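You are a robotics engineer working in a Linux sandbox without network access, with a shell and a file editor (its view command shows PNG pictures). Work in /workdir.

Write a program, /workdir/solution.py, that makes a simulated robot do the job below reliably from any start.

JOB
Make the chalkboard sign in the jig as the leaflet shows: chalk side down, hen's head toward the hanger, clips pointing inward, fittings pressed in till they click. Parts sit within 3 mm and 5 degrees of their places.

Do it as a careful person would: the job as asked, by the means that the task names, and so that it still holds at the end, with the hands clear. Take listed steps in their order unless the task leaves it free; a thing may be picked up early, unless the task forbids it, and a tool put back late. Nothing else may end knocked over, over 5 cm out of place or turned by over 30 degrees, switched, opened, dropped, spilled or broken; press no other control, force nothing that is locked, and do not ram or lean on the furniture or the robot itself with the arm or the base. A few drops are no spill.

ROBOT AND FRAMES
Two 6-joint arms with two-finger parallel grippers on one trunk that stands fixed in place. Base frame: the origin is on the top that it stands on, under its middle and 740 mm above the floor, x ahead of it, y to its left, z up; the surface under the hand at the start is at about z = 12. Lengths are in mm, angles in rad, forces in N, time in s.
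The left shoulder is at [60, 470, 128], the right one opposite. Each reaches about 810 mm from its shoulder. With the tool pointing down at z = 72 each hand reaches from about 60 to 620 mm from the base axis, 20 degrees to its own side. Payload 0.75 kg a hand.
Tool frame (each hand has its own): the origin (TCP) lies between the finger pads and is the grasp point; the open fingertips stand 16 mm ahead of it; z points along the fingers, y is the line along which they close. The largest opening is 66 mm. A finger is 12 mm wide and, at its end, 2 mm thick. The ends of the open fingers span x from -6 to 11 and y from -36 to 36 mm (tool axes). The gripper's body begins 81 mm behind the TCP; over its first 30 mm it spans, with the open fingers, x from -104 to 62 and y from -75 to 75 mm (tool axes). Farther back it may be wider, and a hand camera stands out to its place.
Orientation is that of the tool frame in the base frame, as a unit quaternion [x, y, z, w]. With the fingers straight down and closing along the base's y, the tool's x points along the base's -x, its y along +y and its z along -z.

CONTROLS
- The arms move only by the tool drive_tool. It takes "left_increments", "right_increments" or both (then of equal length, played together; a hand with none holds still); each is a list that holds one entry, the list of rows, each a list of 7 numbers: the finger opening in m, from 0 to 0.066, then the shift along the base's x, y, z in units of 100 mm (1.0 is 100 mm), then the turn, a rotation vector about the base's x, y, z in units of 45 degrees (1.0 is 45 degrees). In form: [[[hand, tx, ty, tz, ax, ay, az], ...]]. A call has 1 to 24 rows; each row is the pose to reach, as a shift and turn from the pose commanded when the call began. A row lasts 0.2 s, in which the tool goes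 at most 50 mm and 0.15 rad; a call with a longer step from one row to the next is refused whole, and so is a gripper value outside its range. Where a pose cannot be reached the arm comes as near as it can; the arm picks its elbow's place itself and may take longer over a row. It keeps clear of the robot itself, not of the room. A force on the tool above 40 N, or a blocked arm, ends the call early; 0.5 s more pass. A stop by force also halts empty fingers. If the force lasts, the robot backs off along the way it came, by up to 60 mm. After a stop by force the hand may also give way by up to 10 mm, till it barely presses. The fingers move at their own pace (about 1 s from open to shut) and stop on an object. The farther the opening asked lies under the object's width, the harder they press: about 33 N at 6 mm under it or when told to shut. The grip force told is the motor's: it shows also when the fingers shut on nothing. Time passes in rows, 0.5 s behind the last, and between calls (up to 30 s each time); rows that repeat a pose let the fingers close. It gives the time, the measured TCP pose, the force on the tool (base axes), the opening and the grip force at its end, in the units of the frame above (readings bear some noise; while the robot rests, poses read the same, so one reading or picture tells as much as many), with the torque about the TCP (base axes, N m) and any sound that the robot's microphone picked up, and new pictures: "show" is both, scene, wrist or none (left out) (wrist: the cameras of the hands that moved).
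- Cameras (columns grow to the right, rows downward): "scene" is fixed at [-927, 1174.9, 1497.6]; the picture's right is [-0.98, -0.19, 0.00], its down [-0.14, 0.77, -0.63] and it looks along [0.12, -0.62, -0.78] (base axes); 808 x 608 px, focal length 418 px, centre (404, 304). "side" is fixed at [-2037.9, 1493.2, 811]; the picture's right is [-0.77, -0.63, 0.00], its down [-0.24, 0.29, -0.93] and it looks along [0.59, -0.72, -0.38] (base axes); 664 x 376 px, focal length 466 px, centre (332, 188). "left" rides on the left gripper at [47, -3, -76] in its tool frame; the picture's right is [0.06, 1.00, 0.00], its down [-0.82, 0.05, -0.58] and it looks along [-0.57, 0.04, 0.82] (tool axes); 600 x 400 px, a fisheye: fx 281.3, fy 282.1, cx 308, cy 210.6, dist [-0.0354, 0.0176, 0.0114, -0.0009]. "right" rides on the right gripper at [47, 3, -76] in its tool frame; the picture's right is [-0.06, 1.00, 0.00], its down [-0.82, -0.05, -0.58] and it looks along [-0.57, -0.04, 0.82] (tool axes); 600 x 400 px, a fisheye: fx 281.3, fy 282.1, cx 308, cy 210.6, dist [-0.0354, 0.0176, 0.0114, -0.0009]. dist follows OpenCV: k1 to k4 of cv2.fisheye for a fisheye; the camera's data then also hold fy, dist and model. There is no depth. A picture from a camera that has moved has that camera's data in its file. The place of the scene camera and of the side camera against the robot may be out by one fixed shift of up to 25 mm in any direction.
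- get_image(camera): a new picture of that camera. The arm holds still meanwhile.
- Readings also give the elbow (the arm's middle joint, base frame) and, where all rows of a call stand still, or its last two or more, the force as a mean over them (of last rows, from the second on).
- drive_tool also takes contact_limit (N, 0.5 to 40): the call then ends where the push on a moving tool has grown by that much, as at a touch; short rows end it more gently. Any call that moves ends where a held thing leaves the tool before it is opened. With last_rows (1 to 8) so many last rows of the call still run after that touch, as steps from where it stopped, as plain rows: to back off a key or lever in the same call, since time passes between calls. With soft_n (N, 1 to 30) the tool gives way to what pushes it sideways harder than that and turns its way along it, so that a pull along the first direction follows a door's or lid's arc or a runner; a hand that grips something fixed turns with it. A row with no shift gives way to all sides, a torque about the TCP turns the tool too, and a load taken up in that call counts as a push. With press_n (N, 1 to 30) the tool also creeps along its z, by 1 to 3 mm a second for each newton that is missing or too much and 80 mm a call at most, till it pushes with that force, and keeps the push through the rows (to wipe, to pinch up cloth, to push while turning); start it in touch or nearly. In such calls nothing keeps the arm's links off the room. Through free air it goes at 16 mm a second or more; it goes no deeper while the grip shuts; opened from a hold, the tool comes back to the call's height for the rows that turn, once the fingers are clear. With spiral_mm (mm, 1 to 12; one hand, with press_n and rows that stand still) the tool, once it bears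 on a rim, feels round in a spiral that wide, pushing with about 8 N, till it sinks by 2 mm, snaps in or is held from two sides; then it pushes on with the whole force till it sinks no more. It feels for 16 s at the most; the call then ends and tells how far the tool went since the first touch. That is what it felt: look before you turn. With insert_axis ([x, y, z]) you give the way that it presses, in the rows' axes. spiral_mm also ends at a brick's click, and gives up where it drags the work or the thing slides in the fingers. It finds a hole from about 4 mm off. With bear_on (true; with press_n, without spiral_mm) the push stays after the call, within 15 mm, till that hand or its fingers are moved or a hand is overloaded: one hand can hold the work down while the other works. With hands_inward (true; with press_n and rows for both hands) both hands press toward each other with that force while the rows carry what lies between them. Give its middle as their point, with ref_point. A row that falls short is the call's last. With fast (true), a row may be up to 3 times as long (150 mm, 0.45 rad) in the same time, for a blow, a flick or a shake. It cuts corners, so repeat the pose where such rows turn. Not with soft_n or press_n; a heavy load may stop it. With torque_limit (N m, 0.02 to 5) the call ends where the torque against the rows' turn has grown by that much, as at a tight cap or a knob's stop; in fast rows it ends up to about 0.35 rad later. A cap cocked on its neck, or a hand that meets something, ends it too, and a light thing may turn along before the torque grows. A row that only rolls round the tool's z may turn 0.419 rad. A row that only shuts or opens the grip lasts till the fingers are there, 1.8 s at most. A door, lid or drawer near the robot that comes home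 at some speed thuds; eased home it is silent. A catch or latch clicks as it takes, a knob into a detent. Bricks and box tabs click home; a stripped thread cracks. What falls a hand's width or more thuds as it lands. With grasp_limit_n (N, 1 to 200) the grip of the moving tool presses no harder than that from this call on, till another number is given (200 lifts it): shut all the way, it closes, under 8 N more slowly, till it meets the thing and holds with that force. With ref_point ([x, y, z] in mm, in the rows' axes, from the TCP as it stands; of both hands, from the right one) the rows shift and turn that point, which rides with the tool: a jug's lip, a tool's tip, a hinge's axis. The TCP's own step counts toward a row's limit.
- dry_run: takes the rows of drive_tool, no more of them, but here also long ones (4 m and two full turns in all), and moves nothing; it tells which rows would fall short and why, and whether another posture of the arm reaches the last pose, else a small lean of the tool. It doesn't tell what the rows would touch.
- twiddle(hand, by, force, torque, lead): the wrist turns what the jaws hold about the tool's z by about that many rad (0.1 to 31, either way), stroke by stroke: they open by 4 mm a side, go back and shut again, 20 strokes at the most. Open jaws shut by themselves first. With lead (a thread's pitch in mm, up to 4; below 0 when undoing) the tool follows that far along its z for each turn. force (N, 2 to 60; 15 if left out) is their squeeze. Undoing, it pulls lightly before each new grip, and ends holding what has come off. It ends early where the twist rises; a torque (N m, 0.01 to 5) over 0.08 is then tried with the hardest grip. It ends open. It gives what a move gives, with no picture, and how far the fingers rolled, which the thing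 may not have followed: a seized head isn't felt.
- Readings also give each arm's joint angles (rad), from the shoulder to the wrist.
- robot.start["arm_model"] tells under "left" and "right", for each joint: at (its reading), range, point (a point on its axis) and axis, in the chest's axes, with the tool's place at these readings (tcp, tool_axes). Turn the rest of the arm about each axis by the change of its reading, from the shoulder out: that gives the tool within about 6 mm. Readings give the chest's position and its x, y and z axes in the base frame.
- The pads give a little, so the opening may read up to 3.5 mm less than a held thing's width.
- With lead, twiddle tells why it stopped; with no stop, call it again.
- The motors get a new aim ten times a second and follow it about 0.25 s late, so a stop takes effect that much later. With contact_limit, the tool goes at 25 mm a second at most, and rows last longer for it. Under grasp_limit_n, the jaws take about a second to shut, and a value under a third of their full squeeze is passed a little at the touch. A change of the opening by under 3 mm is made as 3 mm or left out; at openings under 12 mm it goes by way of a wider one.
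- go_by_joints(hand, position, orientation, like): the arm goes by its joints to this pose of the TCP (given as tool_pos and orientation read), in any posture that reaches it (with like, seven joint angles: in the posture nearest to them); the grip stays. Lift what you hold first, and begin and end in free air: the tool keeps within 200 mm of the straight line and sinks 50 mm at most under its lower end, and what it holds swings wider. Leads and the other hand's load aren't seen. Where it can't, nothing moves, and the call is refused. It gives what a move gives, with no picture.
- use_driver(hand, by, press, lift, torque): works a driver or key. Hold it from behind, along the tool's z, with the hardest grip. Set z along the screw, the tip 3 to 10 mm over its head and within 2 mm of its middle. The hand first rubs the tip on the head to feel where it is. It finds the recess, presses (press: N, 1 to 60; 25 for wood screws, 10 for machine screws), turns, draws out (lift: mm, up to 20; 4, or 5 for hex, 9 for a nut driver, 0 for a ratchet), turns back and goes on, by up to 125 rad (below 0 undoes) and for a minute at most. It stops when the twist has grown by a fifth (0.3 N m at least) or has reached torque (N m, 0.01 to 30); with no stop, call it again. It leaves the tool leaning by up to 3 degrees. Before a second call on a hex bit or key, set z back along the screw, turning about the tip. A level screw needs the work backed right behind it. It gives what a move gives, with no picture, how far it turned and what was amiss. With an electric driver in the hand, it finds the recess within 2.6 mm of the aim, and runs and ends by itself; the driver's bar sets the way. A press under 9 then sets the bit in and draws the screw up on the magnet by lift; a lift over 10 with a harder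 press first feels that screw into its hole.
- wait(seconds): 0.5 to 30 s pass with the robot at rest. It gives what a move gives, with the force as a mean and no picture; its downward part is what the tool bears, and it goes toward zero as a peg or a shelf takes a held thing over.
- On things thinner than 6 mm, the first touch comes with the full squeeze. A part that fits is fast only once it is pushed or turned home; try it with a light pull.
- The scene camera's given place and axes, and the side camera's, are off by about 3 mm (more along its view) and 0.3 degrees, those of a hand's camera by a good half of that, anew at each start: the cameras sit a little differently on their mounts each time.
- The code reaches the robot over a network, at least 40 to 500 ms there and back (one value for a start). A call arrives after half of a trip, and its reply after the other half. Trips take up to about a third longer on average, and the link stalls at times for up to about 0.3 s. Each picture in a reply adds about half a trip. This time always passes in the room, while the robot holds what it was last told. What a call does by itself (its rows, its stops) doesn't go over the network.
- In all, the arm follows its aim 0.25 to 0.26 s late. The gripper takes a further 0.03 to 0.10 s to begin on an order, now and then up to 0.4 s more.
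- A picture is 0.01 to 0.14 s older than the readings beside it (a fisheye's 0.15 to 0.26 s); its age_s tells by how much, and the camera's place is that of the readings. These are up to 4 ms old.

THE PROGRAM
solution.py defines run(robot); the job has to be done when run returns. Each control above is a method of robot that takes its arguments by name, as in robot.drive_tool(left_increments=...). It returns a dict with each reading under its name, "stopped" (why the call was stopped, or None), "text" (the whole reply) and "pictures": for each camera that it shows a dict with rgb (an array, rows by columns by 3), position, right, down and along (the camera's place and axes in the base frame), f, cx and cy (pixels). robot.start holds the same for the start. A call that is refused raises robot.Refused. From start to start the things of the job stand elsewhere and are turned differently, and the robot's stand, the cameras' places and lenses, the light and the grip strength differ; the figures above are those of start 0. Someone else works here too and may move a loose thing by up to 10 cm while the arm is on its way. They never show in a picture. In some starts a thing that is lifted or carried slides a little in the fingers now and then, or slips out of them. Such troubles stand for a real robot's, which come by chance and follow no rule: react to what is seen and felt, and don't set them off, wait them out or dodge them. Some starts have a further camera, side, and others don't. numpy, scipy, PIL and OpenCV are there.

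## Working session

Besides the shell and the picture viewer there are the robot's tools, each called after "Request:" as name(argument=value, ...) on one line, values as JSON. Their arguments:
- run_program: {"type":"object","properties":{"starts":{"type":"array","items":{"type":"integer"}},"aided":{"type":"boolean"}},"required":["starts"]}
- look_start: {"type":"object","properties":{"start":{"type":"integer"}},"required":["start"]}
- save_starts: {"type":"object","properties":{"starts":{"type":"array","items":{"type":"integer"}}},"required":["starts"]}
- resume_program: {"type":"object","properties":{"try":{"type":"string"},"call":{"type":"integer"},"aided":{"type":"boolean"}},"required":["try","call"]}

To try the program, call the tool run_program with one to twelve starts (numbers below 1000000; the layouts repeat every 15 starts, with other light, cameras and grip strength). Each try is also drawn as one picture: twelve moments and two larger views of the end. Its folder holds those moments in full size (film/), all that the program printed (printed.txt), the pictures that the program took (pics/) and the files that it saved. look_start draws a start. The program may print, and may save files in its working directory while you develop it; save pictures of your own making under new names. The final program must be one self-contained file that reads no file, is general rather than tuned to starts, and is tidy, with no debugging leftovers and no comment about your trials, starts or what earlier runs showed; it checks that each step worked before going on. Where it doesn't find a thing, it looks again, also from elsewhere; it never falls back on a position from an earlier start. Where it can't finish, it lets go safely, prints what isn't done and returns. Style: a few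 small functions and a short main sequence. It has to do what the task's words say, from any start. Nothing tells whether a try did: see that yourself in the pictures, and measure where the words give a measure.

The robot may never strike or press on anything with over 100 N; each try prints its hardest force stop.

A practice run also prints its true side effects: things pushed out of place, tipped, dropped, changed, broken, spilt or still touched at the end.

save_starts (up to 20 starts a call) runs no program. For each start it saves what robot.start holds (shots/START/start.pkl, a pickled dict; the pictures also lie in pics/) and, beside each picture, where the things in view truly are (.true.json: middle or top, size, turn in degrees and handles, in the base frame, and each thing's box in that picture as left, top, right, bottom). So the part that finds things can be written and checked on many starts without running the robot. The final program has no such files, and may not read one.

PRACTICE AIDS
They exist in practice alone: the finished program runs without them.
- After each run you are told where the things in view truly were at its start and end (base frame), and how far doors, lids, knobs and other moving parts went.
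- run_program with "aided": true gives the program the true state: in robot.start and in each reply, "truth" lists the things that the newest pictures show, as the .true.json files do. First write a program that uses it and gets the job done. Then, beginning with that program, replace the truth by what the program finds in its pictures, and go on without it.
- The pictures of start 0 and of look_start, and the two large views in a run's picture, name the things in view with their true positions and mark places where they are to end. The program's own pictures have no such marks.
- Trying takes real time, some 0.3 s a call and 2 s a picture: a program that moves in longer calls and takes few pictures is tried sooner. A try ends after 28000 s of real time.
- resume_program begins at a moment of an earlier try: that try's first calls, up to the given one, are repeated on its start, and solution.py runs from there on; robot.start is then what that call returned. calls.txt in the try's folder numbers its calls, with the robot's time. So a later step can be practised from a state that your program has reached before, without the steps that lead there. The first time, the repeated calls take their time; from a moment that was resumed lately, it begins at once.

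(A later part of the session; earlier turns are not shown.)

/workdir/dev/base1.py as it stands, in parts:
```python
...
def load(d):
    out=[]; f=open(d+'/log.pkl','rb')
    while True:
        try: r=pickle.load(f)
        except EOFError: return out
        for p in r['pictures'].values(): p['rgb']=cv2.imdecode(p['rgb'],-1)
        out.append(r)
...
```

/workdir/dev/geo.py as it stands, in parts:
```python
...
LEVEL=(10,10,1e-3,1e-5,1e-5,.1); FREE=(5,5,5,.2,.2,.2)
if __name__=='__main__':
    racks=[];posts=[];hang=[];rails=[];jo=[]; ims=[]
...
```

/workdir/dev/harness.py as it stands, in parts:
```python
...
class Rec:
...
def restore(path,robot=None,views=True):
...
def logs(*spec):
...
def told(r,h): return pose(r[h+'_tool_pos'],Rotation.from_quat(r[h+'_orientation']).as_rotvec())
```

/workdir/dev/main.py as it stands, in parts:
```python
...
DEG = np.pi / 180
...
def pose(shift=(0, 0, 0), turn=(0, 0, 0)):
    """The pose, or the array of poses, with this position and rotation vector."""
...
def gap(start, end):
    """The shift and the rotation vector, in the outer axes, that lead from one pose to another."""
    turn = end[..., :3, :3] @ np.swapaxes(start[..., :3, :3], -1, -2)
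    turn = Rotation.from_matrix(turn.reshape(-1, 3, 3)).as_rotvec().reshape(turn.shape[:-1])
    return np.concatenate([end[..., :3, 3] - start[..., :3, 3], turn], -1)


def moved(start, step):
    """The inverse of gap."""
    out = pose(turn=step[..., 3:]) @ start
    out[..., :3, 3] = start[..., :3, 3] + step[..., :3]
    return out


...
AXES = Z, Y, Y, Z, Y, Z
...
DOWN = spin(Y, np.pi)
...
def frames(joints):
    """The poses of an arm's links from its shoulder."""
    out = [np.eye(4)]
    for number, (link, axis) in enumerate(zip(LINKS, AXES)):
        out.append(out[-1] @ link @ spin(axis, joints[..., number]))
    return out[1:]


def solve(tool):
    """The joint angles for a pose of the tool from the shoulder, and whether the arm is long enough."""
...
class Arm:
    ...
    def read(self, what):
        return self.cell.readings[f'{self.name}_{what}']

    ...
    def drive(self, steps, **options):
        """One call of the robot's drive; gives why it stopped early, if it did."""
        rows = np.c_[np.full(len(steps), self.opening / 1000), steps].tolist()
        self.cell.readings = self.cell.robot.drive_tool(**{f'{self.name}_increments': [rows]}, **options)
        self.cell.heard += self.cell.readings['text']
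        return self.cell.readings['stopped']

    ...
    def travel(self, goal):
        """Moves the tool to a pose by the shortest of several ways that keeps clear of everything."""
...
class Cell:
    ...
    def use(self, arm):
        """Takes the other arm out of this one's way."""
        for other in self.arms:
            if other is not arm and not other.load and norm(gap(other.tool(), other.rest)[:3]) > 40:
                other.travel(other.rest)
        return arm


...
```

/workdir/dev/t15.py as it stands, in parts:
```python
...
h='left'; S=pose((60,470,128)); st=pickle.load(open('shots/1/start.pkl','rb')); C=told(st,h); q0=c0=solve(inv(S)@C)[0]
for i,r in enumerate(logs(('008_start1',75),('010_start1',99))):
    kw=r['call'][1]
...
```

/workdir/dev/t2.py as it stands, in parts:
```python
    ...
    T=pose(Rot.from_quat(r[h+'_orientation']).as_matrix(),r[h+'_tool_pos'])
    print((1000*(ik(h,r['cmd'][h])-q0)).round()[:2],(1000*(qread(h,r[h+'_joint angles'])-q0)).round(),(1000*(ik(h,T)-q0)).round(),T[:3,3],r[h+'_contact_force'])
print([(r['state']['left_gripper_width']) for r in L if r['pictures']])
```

View /workdir/v/a.png

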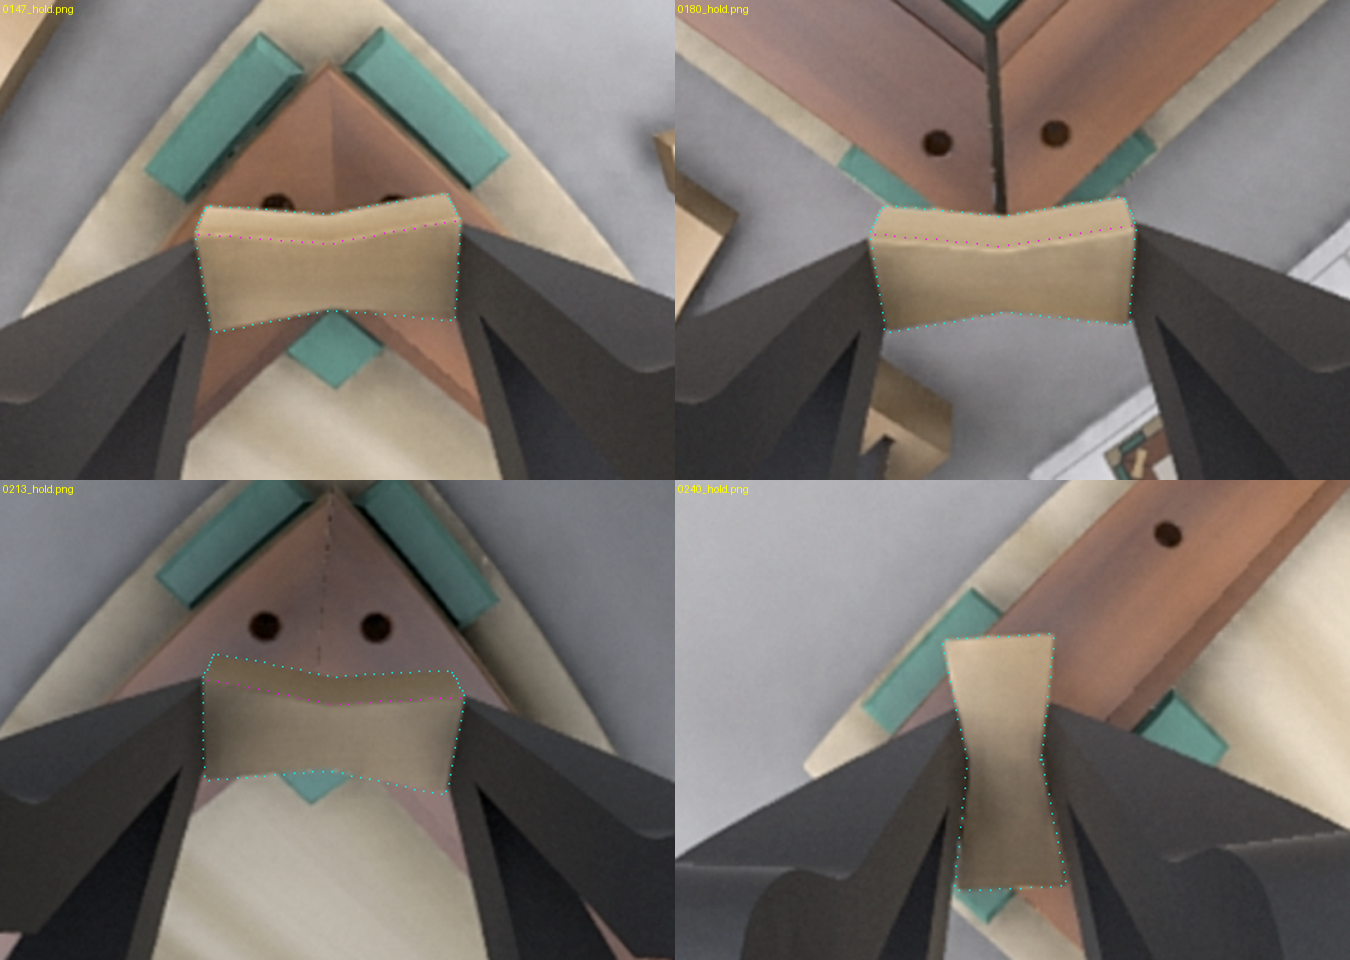

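```bash
cd /workdir && cat > dev/t16.py <<'E'
from harness import *
def track(spec,s):
    L=logs(*spec); st=pickle.load(open(f'/workdir/shots/{s}/start.pkl','rb'))
    out={}
    for h,side in(('left',1),('right',-1)):
        S=pose((60,470*side,128)); cmd=told(st,h); q=solve(inv(S)@cmd)[0]; c=q.copy(); rows=[]
        for i,r in enumerate(L):
            name,kw=r['call']
            if name!='drive_tool' or h+'_increments' not in kw: continue
            R=np.array(kw[h+'_increments'][0])[:,1:]*np.repeat([100,45*DEG],3)
            path=solve(inv(S)@moved(cmd,R))[0]
            cmd=moved(cmd,R[-1]); c2=path[-1]; q2=solve(inv(S)@told(r,h))[0]
            if r['stopped']: cmd=told(r,h); c2=q2
            F=frames(q2); w=np.r_[r[h+'_contact_force'],r[h+'_moment']]
            tau=np.array([ (F[j][:3,:3]@AXES[j])@(np.cross((F[5][:3,3]-F[j][:3,3])/1000,w[:3])+w[3:]) for j in range(6)])
            rows.append(dict(i=i+1,n=r['n'],c0=c,c=c2,q0=q,q=q2,tau=tau,path=path)); c,q=c2,q2
        out[h]=rows
    return out
if __name__=='__main__':
    T=track([('008_start1',75),('020_start1',999)],1)
    for r in T['right']:
        if r['i']>75 and (147<=r['n']<=156 or 179<=r['n']<=189 or 239<=r['n']<=248 or 47<r['n']<64):
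            print(r['n'],' | '.join('%6.1f %6.1f %5.1f'%(1e3*(r['c']-r['c0'])[j],1e3*(r['q']-r['q0'])[j],1e3*(r['c']-r['q'])[j]) for j in (0,1,2,4)),r['tau'][[0,1,2,4]])
E
cd dev && python3 t16.py
```

```text
148    4.0   -0.4   3.9 |   10.6   13.1   1.1 |   33.7   11.2   6.0 |  -54.9  -44.2  -8.1 [-0.24 -1.97 -1.81 -0.19]
149    3.2    2.0   5.1 |  -21.4   -1.2 -19.0 |   17.7   29.6  -5.9 |  -14.3  -28.6   6.2 [-0.06  0.34 -3.33 -2.36]
150    2.4    3.1   4.4 |   -2.0   -3.7 -17.3 |  -18.3   -1.7 -22.5 |   15.9    9.8  12.4 [ 0.07  2.12  0.69 -0.69]
151   -1.1    0.0   3.3 |   21.6    1.3   3.0 |  -13.7  -18.8 -17.4 |   10.1   13.2   9.2 [-0.11  0.78  2.84  1.49]
152   -0.8    0.3   2.3 |   -0.3    0.6   2.1 |   15.8    4.4  -6.0 |  -11.1   -7.8   6.0 [-0.04 -0.83 -1.   -0.36]
153   -1.2   -0.3   1.4 |  -20.0   -0.2 -17.8 |    7.0    0.6   0.4 |   -5.0    1.1  -0.1 [ 0.32  0.36 -2.28 -1.78]
154   -1.4   -0.4   0.4 |   -1.2    0.3 -19.3 |    5.3    5.0   0.6 |   -4.0   -2.5  -1.6 [ 0.09 -0.36 -3.67 -2.27]
155   -0.3    0.1  -0.0 |   28.2    2.0   6.9 |    6.7    9.6  -2.3 |  -12.7  -13.0  -1.2 [ 0.03 -1.81 -1.61 -0.11]
156    0.0   -0.7   0.7 |    6.9   -4.2  18.0 |    7.1    9.5  -4.7 |  -11.4  -13.8   1.1 [ 0.26 -5.96 -3.96  0.1 ]
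179  534.5  534.3  -2.3 |  -28.5  -51.5   0.0 |  -57.3  -92.4   1.2 |  196.9  219.3  -2.3 [-0.12 -1.8  -1.48 -0.34]
181   -4.2   -0.0  -6.5 |   19.0   21.1  -2.0 |   76.6   72.8   5.0 |  -84.6  -81.1  -5.8 [ 0.15 -1.79 -1.24 -0.09]
182   -9.4   -7.7  -8.2 |    1.6    0.9  -1.3 |   -9.4    2.9  -7.4 |    1.5   -6.5   2.3 [ 0.26 -1.27 -1.53 -0.68]
183    8.7    2.5  -2.0 |  -19.5    0.5 -21.3 |   -2.0   -1.1  -8.2 |    5.4    3.3   4.4 [-0.12  0.96 -0.05 -0.7 ]
184    0.8    1.3  -2.4 |    0.0   -0.3 -21.1 |   -4.6   -0.6 -12.2 |    4.5    7.2   1.8 [0.19 2.28 2.1  0.65]
185   -0.2   -0.0  -2.6 |   23.6    6.9  -4.4 |  -13.7  -23.1  -2.8 |    8.1   16.2  -6.3 [-0.46  1.24  3.32  2.48]
186   -0.2   -0.1  -2.8 |   -0.9    1.8  -7.1 |   15.1   16.3  -4.0 |   -9.8  -13.7  -2.4 [ 0.54 -1.67 -2.74 -1.6 ]
187   -0.2    0.4  -3.4 |    2.5   -2.5  -2.1 |  -23.4   -6.8 -20.6 |   16.5    9.3   4.7 [0.07 1.99 3.52 2.2 ]
188   -0.3    0.8  -4.5 |   -3.5    0.3  -5.9 |   36.3    3.3  12.4 |  -38.5  -17.8 -16.0 [-0.49 -1.61 -1.42 -0.36]
189    0.0   -0.8  -3.7 |    4.2   -0.9  -0.8 |   10.3   11.6  11.2 |  -11.6  -14.4 -13.2 [-0.34 -5.51 -4.55 -1.24]
239  513.8  516.6  -1.1 |  490.3  483.2 -15.1 | -961.4 -980.0  18.6 |  123.9  155.2 -44.0 [-0.7   1.89  3.78  2.78]
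241    4.9   -0.0   3.9 |   12.1   15.8 -18.8 |   48.0   31.9  34.8 |  -62.5  -57.8 -48.7 [-0.49 -1.57 -0.38  0.44]
242    5.6    4.3   5.2 |  -21.3    0.8 -40.9 |    9.5    2.8  41.5 |   -4.1   -2.9 -49.9 [ 0.63 -1.18 -3.33 -2.47]
243    0.1    0.2   5.2 |   -5.6   -1.5 -45.0 |    8.8    8.0  42.2 |   -3.0   -3.5 -49.3 [ 0.58 -0.69 -3.55 -2.83]
244   -0.2    0.7   4.3 |   -2.1   -0.6 -46.5 |  -10.2    1.0  31.1 |    7.5    3.2 -45.1 [ 1.23  0.39 -3.08 -2.93]
245   -0.0    0.4   3.9 |    1.1   -1.3 -44.2 |  -10.2   -2.7  23.6 |    8.6    3.8 -40.2 [-0.36  2.67  1.83  0.41]
246   -0.6    0.7   2.6 |   18.8   -0.5 -24.9 |   -4.7   -1.3  20.2 |    3.6    0.5 -37.1 [-1.09  1.48  3.17  2.2 ]
247   -1.3    0.0   1.3 |    6.4    0.9 -19.4 |   20.7    1.5  39.4 |  -20.2   -9.2 -48.1 [ 0.83 -2.38 -1.95 -0.67]
248    0.1    0.3   1.0 |    5.5   -0.3 -13.5 |    9.0   17.0  31.4 |   -9.4  -19.0 -38.4 [ 1.3  -3.91 -3.47 -1.43]
```

```bash
cd /workdir/dev && cat > t17.py <<'E'
from t16 import *
T=track([('008_start1',75),('020_start1',999)],1)
S=pose((60,-470,128))
for r in T['right']:
    if norm(r['q']-r['q0'])>0.4 or (r['i']>75 and (147<=r['n']<=156 or 179<=r['n']<=189)):
        A,B,A0,B0=(S@frames(r[k])[-1] for k in ('c','q','c0','q0'))
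        print(r['i'],r['n'],B[:3,3].round(),gap(B,A)*np.repeat([1,1000],3),'' if norm(r['q']-r['q0'])>0.4 else (gap(A0,A)[:3],gap(B0,B)[:3]))
L=logs(('020_start1',149))
for r in L[-2:]: print(r['text']); print(np.array(r['call'][1]['right_increments'][0]).round(4).tolist())
E
python3 t17.py
```

```text
1 1 [ 330. -503.  252.] [-3.64  2.64 -1.49 -5.83 -2.51  2.  ] 
28 28 [ 311. -402.  235.] [-1.56  0.03 -1.52 -7.97 -4.98  1.81] 
30 30 [ 224. -272.  234.] [ 1.91  0.56 -0.22 -2.68 -6.04 -0.92] 
32 32 [ 109. -212.  234.] [-0.61  3.35 -0.49  1.9  -4.78  4.38] 
34 34 [ 260. -123.  231.] [ 0.4   0.02  1.94 -0.88 -8.29  0.36] 
36 36 [ 390. -239.  231.] [ -1.61  -2.31   5.96   3.81 -12.99  -2.55] 
38 38 [ 452. -402.  243.] [ -1.9   -1.72   5.9   -4.16 -15.48  -2.49] 
40 40 [ 446. -575.  234.] [ 0.27 -0.46 -1.19 -4.81  9.01 -3.24] 
42 42 [ 402. -473.  236.] [ -1.77   0.59   2.43  11.61 -35.14  -3.84] 
45 45 [ 335. -276.  235.] [  0.67  -0.25   2.1   28.9  -20.93   0.7 ] 
47 47 [ 177. -154.  234.] [ 0.46  1.98  2.93 28.52  0.28  1.18] 
49 49 [227. -82. 238.] [-0.15  1.39  2.04  1.89 -8.71  1.68] 
50 50 [256. -18. 240.] [ -0.69   0.38   3.88  24.65 -22.73   8.03] 
51 51 [264.   5. 242.] [-0.73  0.66  4.49 26.75 -9.88 13.49] 
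53 53 [ 331. -143.  192.] [ -1.43  -0.77   5.99  32.02 -24.61 -15.29] 
55 55 [379. -67. 210.] [ -2.52   0.06   3.4   16.24 -23.05  -3.26] 
57 57 [234.  46. 224.] [ -0.37   0.2    3.53   9.11 -12.13 -13.3 ] 
59 59 [341. -35. 208.] [-2.47 -3.14 13.94 39.28 -7.25 -4.67] 
62 62 [ 326. -504.  263.] [ -2.87  -1.16  -0.64 -13.97  -8.88   0.04] 
210 135 [ 455. -468.   61.] [ 4.41  0.15  1.    1.77 -7.58 -2.4 ] 
212 137 [ 465. -462.   72.] [ 0.26  0.15 -3.19  6.28 -9.16 -9.92] 
214 139 [ 434. -453.   58.] [-1.75 -0.3  -2.79 16.06  1.21 -1.31] 
220 145 [ 276. -308.  258.] [-0.84  1.5   0.82  6.63 -4.99  9.51] 
221 146 [269. -89.  79.] [ 2.67  3.51  2.96  7.9  -7.    1.03] 
223 148 [272. -85.  70.] [-0.76  0.05 -2.15 -1.58 -5.25 -3.93] (array([ -1.03,   0.54, -14.2 ]), array([ 2.4,  4. , -9.1]))
224 149 [270. -88.  62.] [ -0.67   2.41   9.92  15.37 -11.15  -3.78] (array([-1.91, -0.64,  4.47]), array([-2. , -3. , -7.6]))
225 150 [268. -88.  64.] [  1.56   5.53  13.78  22.63 -16.27  -3.98] (array([0.34, 2.82, 5.96]), array([-1.9, -0.3,  2.1]))
226 151 [270. -86.  69.] [ 0.81  3.46  3.46  3.29 -4.95 -4.14] (array([ 0.95,  0.73, -5.72]), array([1.7, 2.8, 4.6]))
227 152 [270. -86.  67.] [-0.09  0.71  0.74 -3.18 -1.71 -2.16] (array([-1.  , -2.55, -4.22]), array([-0.1,  0.2, -1.5]))
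228 153 [269. -86.  67.] [  0.62   0.71   7.68  13.51 -11.96  -3.93] (array([ 0.4 , -0.3 ,  6.84]), array([-0.3, -0.3, -0.1]))
229 154 [269. -87.  66.] [  1.09   0.83   8.27  16.15 -12.94  -3.85] (array([ 0.18, -0.98, -0.92]), array([-0.3, -1.1, -1.5]))
230 155 [269. -87.  62.] [ 0.87  0.12 -2.41 -4.62 -1.55 -2.76] (array([ -0.32,  -1.31, -14.18]), array([-0.1, -0.6, -3.5]))
231 156 [269. -88.  61.] [  0.5   -0.21  -6.56 -14.68   2.9   -2.68] (array([-0.27, -0.43, -4.95]), array([ 0.1, -0.1, -0.8]))
239 164 [ 586. -370.  165.] [ 0.4   1.57 -1.22 14.93  1.64  2.29] 
242 167 [ 598. -331.   65.] [  2.22  -1.42  16.71  13.31 -25.52  -1.62] 
244 169 [ 599. -343.   62.] [ 2.61 -0.08  3.87  3.95 -6.08  3.12] 
254 179 [441. -92.  99.] [-1.    1.23 -0.49 10.69  9.44 -2.63] 
256 181 [436. -88.  66.] [ 0.62 -0.52 -0.43 11.44  7.75 -2.46] (array([ -3.57,   1.65, -33.23]), array([ -5.2,   3.4, -33.3]))
257 182 [439. -91.  65.] [ 2.01 -0.06  2.84 15.05  6.07 -3.02] (array([ 4.89, -2.24,  1.87]), array([ 3.5, -2.7, -1.4]))
258 183 [438. -90.  65.] [ 0.41  2.77 13.86 27.53 -7.88  0.65] (array([-3.  ,  3.63, 11.12]), array([-1.4,  0.8,  0.1]))
259 184 [437. -91.  65.] [  1.5    3.69  14.81  32.4  -11.92   0.58] (array([-0.21,  0.42,  1.35]), array([-1.3, -0.5,  0.4]))
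260 185 [438. -89.  68.] [ 0.52  2.53  3.06 19.52  0.65  0.33] (array([ 0.32,  0.13, -8.65]), array([1.3, 1.3, 3.1]))
261 186 [437. -90.  62.] [ 0.42  2.23  4.92 19.4   0.45  0.44] (array([-1.  , -1.19, -3.95]), array([-0.9, -0.9, -5.8]))
262 187 [437. -90.  66.] [ 2.15  3.5   7.07 22.53 -2.64  0.25] (array([1.53, 1.37, 5.55]), array([-0.2,  0.1,  3.4]))
263 188 [439. -88.  65.] [-0.09  0.89 -0.6  17.79  4.74 -0.04] (array([-0.24, -0.71, -8.97]), array([ 2. ,  1.9, -1.3]))
264 189 [439. -88.  61.] [-0.64  0.55 -2.94 11.94  8.27  0.12] (array([-0.34, -0.34, -5.35]), array([ 0.2, -0. , -3. ]))
272 197 [215. -16.  72.] [ 0.01  1.45 12.63 25.9   2.85 -0.82] 
274 199 [196. -34.  74.] [-0.88  1.78  8.35 12.5  -5.6   4.85] 
276 201 [ 327. -501.  257.] [ -2.94  -0.88   0.73 -10.15  -1.5   -2.7 ] 
301 226 [ 406. -195.   78.] [  0.9    1.79  -2.24  -6.53 -22.38  11.25] 
304 229 [ 400. -236.   60.] [  0.79   0.47   4.68   6.66 -33.69 -13.24] 
306 231 [ 413. -222.   54.] [ -0.2    0.98  -2.84   3.98 -23.57   4.95] 
314 239 [265. 133.  80.] [  2.09   4.36   6.43  40.22 -12.6    0.44] 
time: 416.5
left_tool_pos: [329.6, 499.9, 256.0]
left_orientation: [-0.047, 0.999, 0.002, 0.018]
left_contact_force: [2.0, -0.3, 0.8]
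left_moment: [0.03, 0.03, 0.0]
left_gripper_width: 46.6
left_gripper_force: 0.0
left_joint angles: [-0.108, -0.311, 0.0, 1.801, -0.002, 1.613, -0.014]
left_elbow: [24.9, 465.9, 431.8]
right_tool_pos: [271.8, -85.2, 69.7]
right_orientation: [-0.396, 0.918, -0.014, -0.008]
right_contact_force: [1.6, 2.0, 4.8]
right_moment: [-0.22, 0.19, -0.05]
right_gripper_width: 37.0
right_gripper_force: 27.5
right_joint angles: [1.073, 0.386, 0.0, 1.576, -0.014, 1.21, 0.264]
right_elbow: [139.9, -321.9, 383.9]
right joints allow a turn about the tool's z of: [2.793, -3.316]
chest position: [0.1, 0.1, 127.9]
chest axes: [[1.0, 0.0, 0.0], [0.0, 1.0, 0.0], [0.0, 0.0, 1.0]]
[[0.0, -0.0097, -0.0098, -0.0588, -0.0014, -0.001, -0.0078], [0.0, -0.01, -0.0022, -0.1004, 0.0043, -0.0058, -0.0138], [0.0, -0.0103, 0.0054, -0.142, 0.0101, -0.0106, -0.0198], [0.0, -0.0103, 0.0054, -0.142, 0.0101, -0.0106, -0.0198]]
time: 417.6
left_tool_pos: [329.6, 499.8, 256.0]
left_orientation: [-0.047, 0.999, 0.002, 0.018]
left_contact_force: [1.6, -0.1, -0.5]
left_moment: [0.03, -0.02, -0.01]
left_gripper_width: 46.6
left_gripper_force: 0.1
left_joint angles: [-0.108, -0.311, 0.0, 1.801, -0.002, 1.613, -0.014]
left_elbow: [24.9, 465.9, 431.8]
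right_tool_pos: [269.8, -88.2, 62.1]
right_orientation: [-0.396, 0.918, -0.015, -0.007]
right_contact_force: [6.2, 11.3, -2.2]
right_moment: [-0.16, 0.18, -0.06]
right_gripper_width: 37.0
right_gripper_force: 27.4
right_joint angles: [1.075, 0.384, 0.0, 1.607, -0.016, 1.182, 0.267]
right_elbow: [140.1, -323.1, 383.9]
right joints allow a turn about the tool's z of: [2.793, -3.316]
chest position: [0.1, 0.1, 127.9]
chest axes: [[1.0, 0.0, 0.0], [0.0, 1.0, 0.0], [0.0, 0.0, 1.0]]
[[0.0, -0.0191, -0.0064, 0.0447, 0.0202, -0.0109, 0.0003], [0.0, -0.0191, -0.0064, 0.0447, 0.0202, -0.0109, 0.0003]]
```

```bash
cd /workdir && cat > solution.py <<'E'
import sys; sys.path.insert(0,'/workdir/dev')
from harness import *
def run(robot):
    r=Rec(robot); D=r.debug; cell,_=restore('/workdir/runs/008_start1/e.pkl',r,views=False)
    arm=cell.use(cell.arms[1]); arm.travel(pose((437,-90,110),Z*0.785)@DOWN)
    def step(tag,s,rows=2):
        q0=arm.joints; T0=frames(q0)[-1]
        arm.drive(np.tile(s/np.repeat([100,45*DEG],3),(rows,1)))
        D(tag,(arm.joints-q0)*1000,gap(T0,frames(arm.joints)[-1])[:3],arm.read('contact_force'))
    def joint(j,a):
        q=arm.joints; return gap(frames(q)[-1],frames(q+np.eye(6)[j]*a/1000)[-1])
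    for i in range(3): step('zero',np.zeros(6))
    for i in range(2): step('zero12',np.zeros(6),12)
    for a in (-1.5,1.5,-1.5):
        for i in range(12): step('z%+.1f'%a,np.r_[0,0,a,0,0,0])
    for j,a in ((1,-4),(1,4),(2,-3),(2,3)):
        for i in range(8): step('j%d%+d'%(j+1,a),joint(j,a))
    for j,a in ((1,-16),(1,16),(1,-16),(1,16),(2,-16),(2,16),(2,-16),(2,16)):
        step('j%d%+d'%(j+1,a),joint(j,a)); step('zero',np.zeros(6))
E
echo ok
```

```text
ok
```

Request:
resume_program(try="008_start1", call=75)

```text
start 1: the program ran to its end; ended at 263 s after 92 calls; force stops 0; side effects: none; picture: runs/021_start1/film.png
truly, at the start (base frame, mm): long rail middle [172.0, 251.0, 11.0], turned 88.0 degrees; short rail middle [257.0, 324.0, 11.0], turned -102.0 degrees; long rail middle [401.0, 362.0, 11.0], turned -92.0 degrees; hanger rail middle [481.0, 297.0, 11.0], turned 94.0 degrees; hen chalkboard middle [475.0, -285.0, 78.0], turned -90.0 degrees; bow tie joiner middle [429.0, -226.0, 11.0], turned -67.0 degrees; bow tie joiner middle [433.0, -449.0, 11.0], turned 129.0 degrees; bow tie joiner middle [184.0, -20.0, 11.0], turned -64.0 degrees; bow tie joiner middle [599.0, -338.0, 11.0], turned -136.0 degrees; retaining clip middle [276.0, -463.0, 7.0], turned -176.0 degrees; retaining clip middle [108.0, -235.0, 7.0], turned 66.0 degrees; retaining clip middle [631.0, -239.0, 7.0], turned -141.0 degrees; retaining clip middle [109.0, -174.0, 7.0], turned 100.0 degrees; picture hanger middle [420.0, -304.0, 13.0], turned -16.0 degrees; orange pumpkin slat middle [305.0, -513.0, 78.0], turned 0.0 degrees; cream pumpkin slat middle [305.0, -554.0, 78.0], turned 0.0 degrees
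truly, at the end (base frame, mm): long rail middle [172.0, 251.0, 11.0], turned 88.0 degrees; short rail middle [257.0, 324.0, 11.0], turned -102.0 degrees; long rail middle [401.0, 362.0, 11.0], turned -92.0 degrees; hanger rail middle [481.0, 297.0, 11.0], turned 94.0 degrees; hen chalkboard middle [475.0, -285.0, 78.0], turned -90.0 degrees; bow tie joiner middle [429.0, -226.0, 11.0], turned -67.0 degrees; bow tie joiner middle [433.0, -449.0, 11.0], turned 129.0 degrees; bow tie joiner middle [184.0, -20.0, 11.0], turned -64.0 degrees; bow tie joiner middle [599.0, -338.0, 11.0], turned -136.0 degrees; retaining clip middle [276.0, -463.0, 7.0], turned -176.0 degrees; retaining clip middle [108.0, -235.0, 7.0], turned 66.0 degrees; retaining clip middle [631.0, -239.0, 7.0], turned -141.0 degrees; retaining clip middle [109.0, -174.0, 7.0], turned 100.0 degrees; picture hanger middle [420.0, -304.0, 13.0], turned -16.0 degrees; leaflet middle [634.0, 30.0, 133.0], turned -90.0 degrees; gift crate middle [210.0, 765.0, 23.0], turned -90.0 degrees
```

```bash
cd /workdir && sed -e 's/^\[[^]]*\] //' -e 's/  */ /g' runs/021_start1/dbg.txt | python3 -c "
import sys,re
for l in sys.stdin:
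    t=l.split()[0]; v=[float(x) for x in re.findall(r'-?\d+\.\d*',l[len(t):])]
    if len(v)==12: print('%-7s'%t,'%5.1f %5.1f %5.1f %5.1f |'%(v[0],v[1],v[2],v[4]),'%4.1f %4.1f %4.1f |'%tuple(v[6:9]),'%3.0f %3.0f %3.0f'%tuple(v[9:]))
"
```

```text
zero      0.0   0.1   1.4  -1.6 |  0.0 -0.0 -0.5 |  -1  -1   2
zero     -0.4  -0.9   3.3  -2.4 | -0.0 -0.3 -0.5 |  -1  -0   2
zero     -1.2   2.9  -4.5   4.5 |  0.0 -0.0 -0.2 |  -2  -2   4
zero12    0.0   0.1   1.4  -1.6 | -0.0  0.0 -0.5 |  -2  -1   2
zero12    0.7  -0.4   3.2  -2.0 | -0.2 -0.2 -0.7 |  -1  -2   2
z-1.5    -0.4   1.9  -0.1  -4.4 |  0.6  0.6 -1.0 |  -1  -1   2
z-1.5    -0.1   0.4  -0.1  -0.3 |  0.1  0.0 -0.2 |   0   0   3
z-1.5    -0.1   2.7   1.2  -2.0 |  0.0  0.1 -1.8 |  -2  -2   3
z-1.5     0.3   1.1   1.8  -2.8 |  0.0  0.2 -1.1 |   4   2   4
z-1.5     0.1   1.7   3.3  -5.0 |  0.1  0.2 -1.9 |  -1  -0   3
z-1.5    -0.8   0.4   2.7  -3.1 |  0.3 -0.3 -1.0 |   4   3   4
z-1.5     0.4   1.1   4.4  -5.5 | -0.1  0.2 -1.9 |   0   1   3
z-1.5    -0.1   0.1   3.2  -3.3 | -0.0 -0.1 -1.0 |   3   3   5
z-1.5     0.7  -2.0   9.5  -9.4 | -0.3  0.0 -1.8 |   2   2   4
z-1.5    -0.7   4.1  -2.0  -0.2 |  0.4  0.1 -1.6 |  -1  -1   3
z-1.5     0.5  -0.8   7.8  -8.8 | -0.1  0.1 -1.9 |   3   2   3
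z-1.5    -0.0   1.1   0.8  -1.8 |  0.1  0.1 -0.8 |   3   3   4
z+1.5    -0.4   1.6  -1.8   2.0 | -0.0 -0.1 -0.3 |   1   1   2
z+1.5     0.0  -0.6   1.7  -1.1 | -0.1 -0.1 -0.2 |  -2  -2  -0
z+1.5     0.8   0.2  -0.8   5.8 | -0.7 -0.7  0.2 |  -3  -2  -1
z+1.5    -0.3  -0.3   0.6   1.5 | -0.3 -0.3  0.0 |  -6  -5  -2
z+1.5    -0.4  -1.4   1.0   2.3 | -0.4 -0.5  0.5 |  -9  -9  -3
z+1.5     0.3  -1.2  -1.5   2.7 | -0.2 -0.0  1.1 |  -9  -8  -3
z+1.5    -0.1   2.5 -13.1  10.7 |  0.6  0.5  2.6 |  -6  -6  -1
z+1.5    -0.1   0.8  -2.2   5.9 | -0.4 -0.6  0.3 |  -9  -8  -3
z+1.5     0.1   1.0  -7.2   6.2 |  0.2  0.3  1.6 |  -8  -7  -4
z+1.5    -0.3  -1.0  -8.1   4.6 |  0.7  0.6  2.9 |  -6  -6  -3
z+1.5    -0.1   0.3  -0.9   0.6 |  0.1 -0.0  0.1 |  -3  -2  -2
z+1.5     0.1  -1.7   2.8  -1.1 | -0.3 -0.2  0.1 |  -4  -4  -3
z-1.5    -0.1   0.3  -1.1   0.9 |  0.1  0.0  0.2 |  -6  -6  -3
z-1.5     0.0  -0.0  -0.3   0.3 |  0.0 -0.0  0.1 |  -2  -1   1
z-1.5    -0.0   2.1  -3.4   1.3 |  0.3  0.3 -0.1 |   1   0   2
z-1.5     0.9  -1.1   3.1  -5.8 |  0.2  0.5 -0.4 |   6   5   3
z-1.5    -0.3   0.3   1.0  -5.7 |  0.7  0.6 -0.5 |   4   5   4
z-1.5     0.0   0.9   7.2  -3.7 | -0.6 -0.7 -2.6 |   5   5   4
z-1.5    -0.3  -0.8   6.4  -8.2 |  0.1  0.2 -1.5 |   4   4   3
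z-1.5    -0.5  -0.1   4.5  -4.4 |  0.1 -0.3 -1.3 |   4   5   3
z-1.5     0.5  -0.7   4.2  -5.3 | -0.0  0.2 -0.9 |   5   4   4
z-1.5    -0.0   0.9   0.1  -0.9 |  0.1  0.1 -0.5 |   4   5   4
z-1.5    -0.7   0.1   0.8  -1.6 |  0.1  0.1 -0.3 |   0   1   2
z-1.5     0.0   0.2   5.6  -5.9 | -0.1 -0.1 -1.8 |   4   4   4
j2-4      0.1  -0.2   1.3  -1.1 | -0.1  0.0 -0.3 |   1   1   1
j2-4      0.2  -0.4   2.4  -1.3 |  0.0 -0.4 -0.5 |  -2  -2  -1
j2-4     -0.1   1.4   1.6  -1.1 | -0.2 -0.1 -1.2 |  10   9   1
j2-4      0.0   0.0   0.0   0.0 |  0.0  0.0  0.0 |   3   1  -2
j2-4      0.0  -1.0   0.6   4.9 | -0.7 -0.8  0.4 |  -2  -1  -3
j2-4      0.3   0.1  -1.0  -1.0 |  0.3  0.3  0.2 |   6   8  -2
j2-4      0.0  -0.2  -1.0   1.2 |  0.0 -0.0  0.4 |   2   2  -5
j2-4     -0.6  -2.4  -1.5  -1.3 |  0.4  0.6  1.7 |   8   8  -2
j2+4      0.5  -1.6   1.8  -3.2 |  0.5 -0.1  0.3 |   5   6  -1
j2+4     -0.1  -1.3   4.4  -3.1 | -0.2 -0.3 -0.6 |  13  11   1
j2+4      0.0  -0.1  -0.2   0.3 |  0.0  0.0  0.1 |   2   2  -1
j2+4      0.1   0.9  -2.0   1.0 |  0.1  0.2  0.1 |   7   9   2
j2+4     -0.5  -2.4   3.0   1.2 | -0.5 -0.7  0.4 | -10  -9  -3
j2+4     -0.0   0.6  -1.4   0.8 |  0.1  0.1  0.1 |  -5  -5  -0
j2+4      0.7   0.7  -1.3   1.3 | -0.0 -0.0  0.0 |  -2  -1   2
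j2+4     -0.6   5.2  -0.2   0.6 | -0.3 -0.1 -2.7 |  -8  -7  -1
j3-3      0.6   1.2  -1.1   0.7 |  0.1 -0.0 -0.3 | -11 -10  -3
j3-3      0.1   1.7  -3.0   2.5 | -0.3  0.5 -0.0 |  -4  -4   0
j3-3      0.1   1.3  -2.6  -5.0 |  1.1  1.1  0.0 |   0   1   0
j3-3     -0.8   1.4  -4.2   2.0 |  0.4  0.3  0.5 | -10 -10  -2
j3-3      0.3  -1.8  -3.2   1.3 |  0.5  0.3  1.9 | -11 -10  -3
j3-3     -0.5   1.5  -6.3  -2.3 |  1.3  1.3  1.0 |   3   3   2
j3-3      0.1   0.2  -2.3   4.7 | -0.2 -0.4  0.6 | -11 -10  -2
j3-3      0.1   0.2  -1.1   0.9 | -0.0  0.1  0.2 |  -6  -6   0
j3+3      0.4  -1.2   2.1  -4.6 |  0.4  0.3 -0.0 |  -3  -4  -0
j3+3      0.0   0.1   0.2  -0.3 | -0.0 -0.0 -0.1 |   5   5   3
j3+3     -0.3  -1.2   7.6  -6.4 | -0.2 -0.4 -1.6 |   3   3   2
j3+3      0.4   1.4  -1.7   6.7 | -0.9 -0.5 -0.2 |  -6  -6  -1
j3+3     -0.1  -0.3   0.8  -0.6 | -0.0 -0.1 -0.1 |   3   4   2
j3+3      0.3  -1.1   7.1  -3.4 | -0.6 -0.7 -1.5 |   4   6   3
j3+3      0.1   1.2   0.0   3.3 | -0.5 -0.5 -0.6 |  -0   0   0
j3+3     -0.3   1.2  -1.4   2.1 | -0.1 -0.1 -0.2 |   4   4   4
j2-16     0.1  -0.7   4.7  -2.1 | -0.6 -0.3 -1.0 |   7   6  -1
zero      0.0  -0.1  -0.2   0.3 |  0.0  0.0  0.1 |   5   5  -0
j2+16    -0.1  -0.4   0.3   0.0 | -0.0 -0.1  0.1 |   2   2   2
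zero     -0.1  -0.3   0.8  -0.6 |  0.0 -0.1 -0.1 |   2   1   2
j2-16     0.0   0.1   0.2  -0.3 | -0.0 -0.0 -0.1 |   2   3  -1
zero      0.1  -0.4   0.1   0.3 | -0.1  0.0  0.2 |   4   3  -1
j2+16     0.0   0.7   2.3  -0.3 | -0.2 -0.5 -1.0 |   5   6   3
zero      0.1  -0.2   1.1  -0.8 | -0.1 -0.0 -0.2 |   6   5   2
j3-16    -0.1  -2.7  -4.9  -3.2 |  1.4  1.3  2.8 |  -0  -0   1
zero     -0.0   0.7  -1.2   0.5 |  0.1  0.1  0.0 |   1   0   0
j3+16    -0.3   2.9   4.7   0.5 | -1.0 -0.9 -2.9 |   5   6   3
zero      0.0  -1.1   3.1  -1.9 | -0.2 -0.2 -0.3 |   5   5   2
j3-16     0.3  -0.8  -2.4  -0.5 |  0.6  0.4  1.1 |  -7  -8  -3
zero     -0.0   0.6  -1.7   1.1 |  0.1  0.1  0.2 |  -6  -7  -4
j3+16     0.6   1.3   2.1   2.8 | -1.1 -0.5 -1.3 |  -2  -2  -1
zero     -0.1  -0.3   0.8  -0.6 |  0.0 -0.1 -0.1 |  -2  -2   0
```

```bash
cd /workdir && grep -l spiral runs/*/calls.txt; cat dev/t14.py; cat > dev/t18.py <<'E'
from t16 import *
for s in (1,2,3,4,5,6,7,8,9,11,12,14):
    T=track([(f'008_start{s}',999)],s); o=[]
    for h in T:
        A=[];B=[]
        for r in T[h]:
            if len(r['path'])<4: continue
            q=r['q']; sg=np.sign(r['path'][-1]-r['path'][-4])*(abs(r['path'][-1]-r['path'][-4])>.015)
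            a=q[1]+.196; b=q[1]+q[2]
            A.append((sg,np.sin(a),np.sin(b),np.sin(b+q[4]))); B.append(r['c']-r['q'])
        B=np.array(B)*1e3
        for j in (0,1,2,4):
            Mx=np.array([[a[0][j],1,a[1],a[2],a[3]] for a in A]); k=Mx[:,0]!=0
            c=np.linalg.lstsq(Mx[k],B[k,j],rcond=None)[0]; o.append('%5.1f(%.1f)'%(c[0],np.std(Mx[k]@c-B[k,j])))
    print(s,*o)
E
cd dev; python3 t18.py
```

```text
from harness import *
def run(s):
    cell,_=restore(f'runs/008_start{s}/e.pkl',views=False); out=[]; t0=time.time()
    L=[]; M.debug=lambda *a:L.append(a)
    [t for t in cell.things if t.kind is SHORT_RAIL][0].kind=HANGER_RAIL
    for kind,seats in SEATS.items():
        seats=[cell.jig@x for x in seats]
        for t in [t for t in cell.things if t.kind is kind]:
            if kind is BOARD: t.place=seats[0]; continue
            o=kind.name[0]+'%d,%d'%tuple(t.place[:2,3])
            for k in range(4):
                goals=seats+([x@spin(Z,np.pi) for x in seats] if kind in(JOINER,HANGER) else [])
                try: arm,g,target,fin=plan(cell,t,goals)
                except Trouble: o+=' NONE%.1f'%L[-1][3]; target,fin=seats[0],True
                else: o+=' %s%.1f[%d:%d>%d]'%(arm.name[0].upper(),L[-1][2],L[-1][7],*np.nan_to_num(L[-1][10]))
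                t.place=target
                if fin: break
            seats=[x for x in seats if norm(gap(x,target)[:3])>1]; out.append(o)
    print(s,round(time.time()-t0),' | '.join(out),flush=True)
from multiprocessing import Pool
Pool(2).map(run,[int(x) for x in sys.argv[1:]] or (1,2,3,4,5,6,7,8,9,11,12,14),1)
1  -2.1(9.3)  14.0(12.8)  -0.8(24.2)   8.3(25.7)   0.5(5.0)   9.7(8.3)   4.3(14.0)  -3.9(10.5)
2  -4.3(6.6)   5.5(12.7)  -8.1(20.8)   7.5(22.8)  -3.8(6.3)  16.0(14.0)  -7.0(22.6)  -3.7(20.4)
3  -1.9(7.7)   9.7(7.0)   9.0(10.6)  -1.9(6.5)  52.3(199.0)  53.4(112.8) -42.4(101.2)  47.5(187.1)
4  -2.6(6.0)   8.3(7.5)   2.5(10.6)  -2.0(9.6)  -0.1(7.7)   8.9(12.1)   2.1(19.6)  -1.2(17.3)
5   0.6(5.0)  13.1(7.3)  -2.2(24.9)  -1.0(18.1)   2.8(4.2)  16.5(10.4)  10.7(16.6)   1.1(15.9)
6  -2.2(6.2)  13.0(8.4)  10.6(11.8)   3.2(11.1)  -2.0(8.1)  11.1(13.5)   6.4(25.1)  16.3(18.4)
7  -0.9(7.0)  14.4(7.4)   6.2(15.7) -12.0(12.4)  -1.9(6.4)   7.0(14.2)   1.7(24.3)  -5.1(21.4)
8  -0.6(5.8)   9.7(5.9)   7.1(7.3)   4.6(8.0) 110.3(265.9)  81.5(92.6)   4.0(30.2)  17.8(31.0)
9  -3.2(7.6)  10.7(6.5)   4.3(11.5)  -2.8(12.2)  -0.4(7.4)   5.5(11.7)   6.8(16.7)   0.6(18.8)
11  -2.0(8.5)   5.5(8.4)  -1.2(15.4)   1.4(18.8)  -1.9(6.3)  15.7(16.1)  -0.3(29.7)  -2.9(21.1)
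12  -2.7(5.2)   6.9(8.3)   4.3(14.5)   0.8(12.9)   2.0(8.5)  10.1(13.5)  -2.3(20.5)  -2.3(18.6)
14  -1.4(6.7)  11.7(10.4)   3.3(15.4)   7.9(14.6)  -4.4(7.9)   9.7(14.7)   3.2(27.1)  -8.4(20.5)
```

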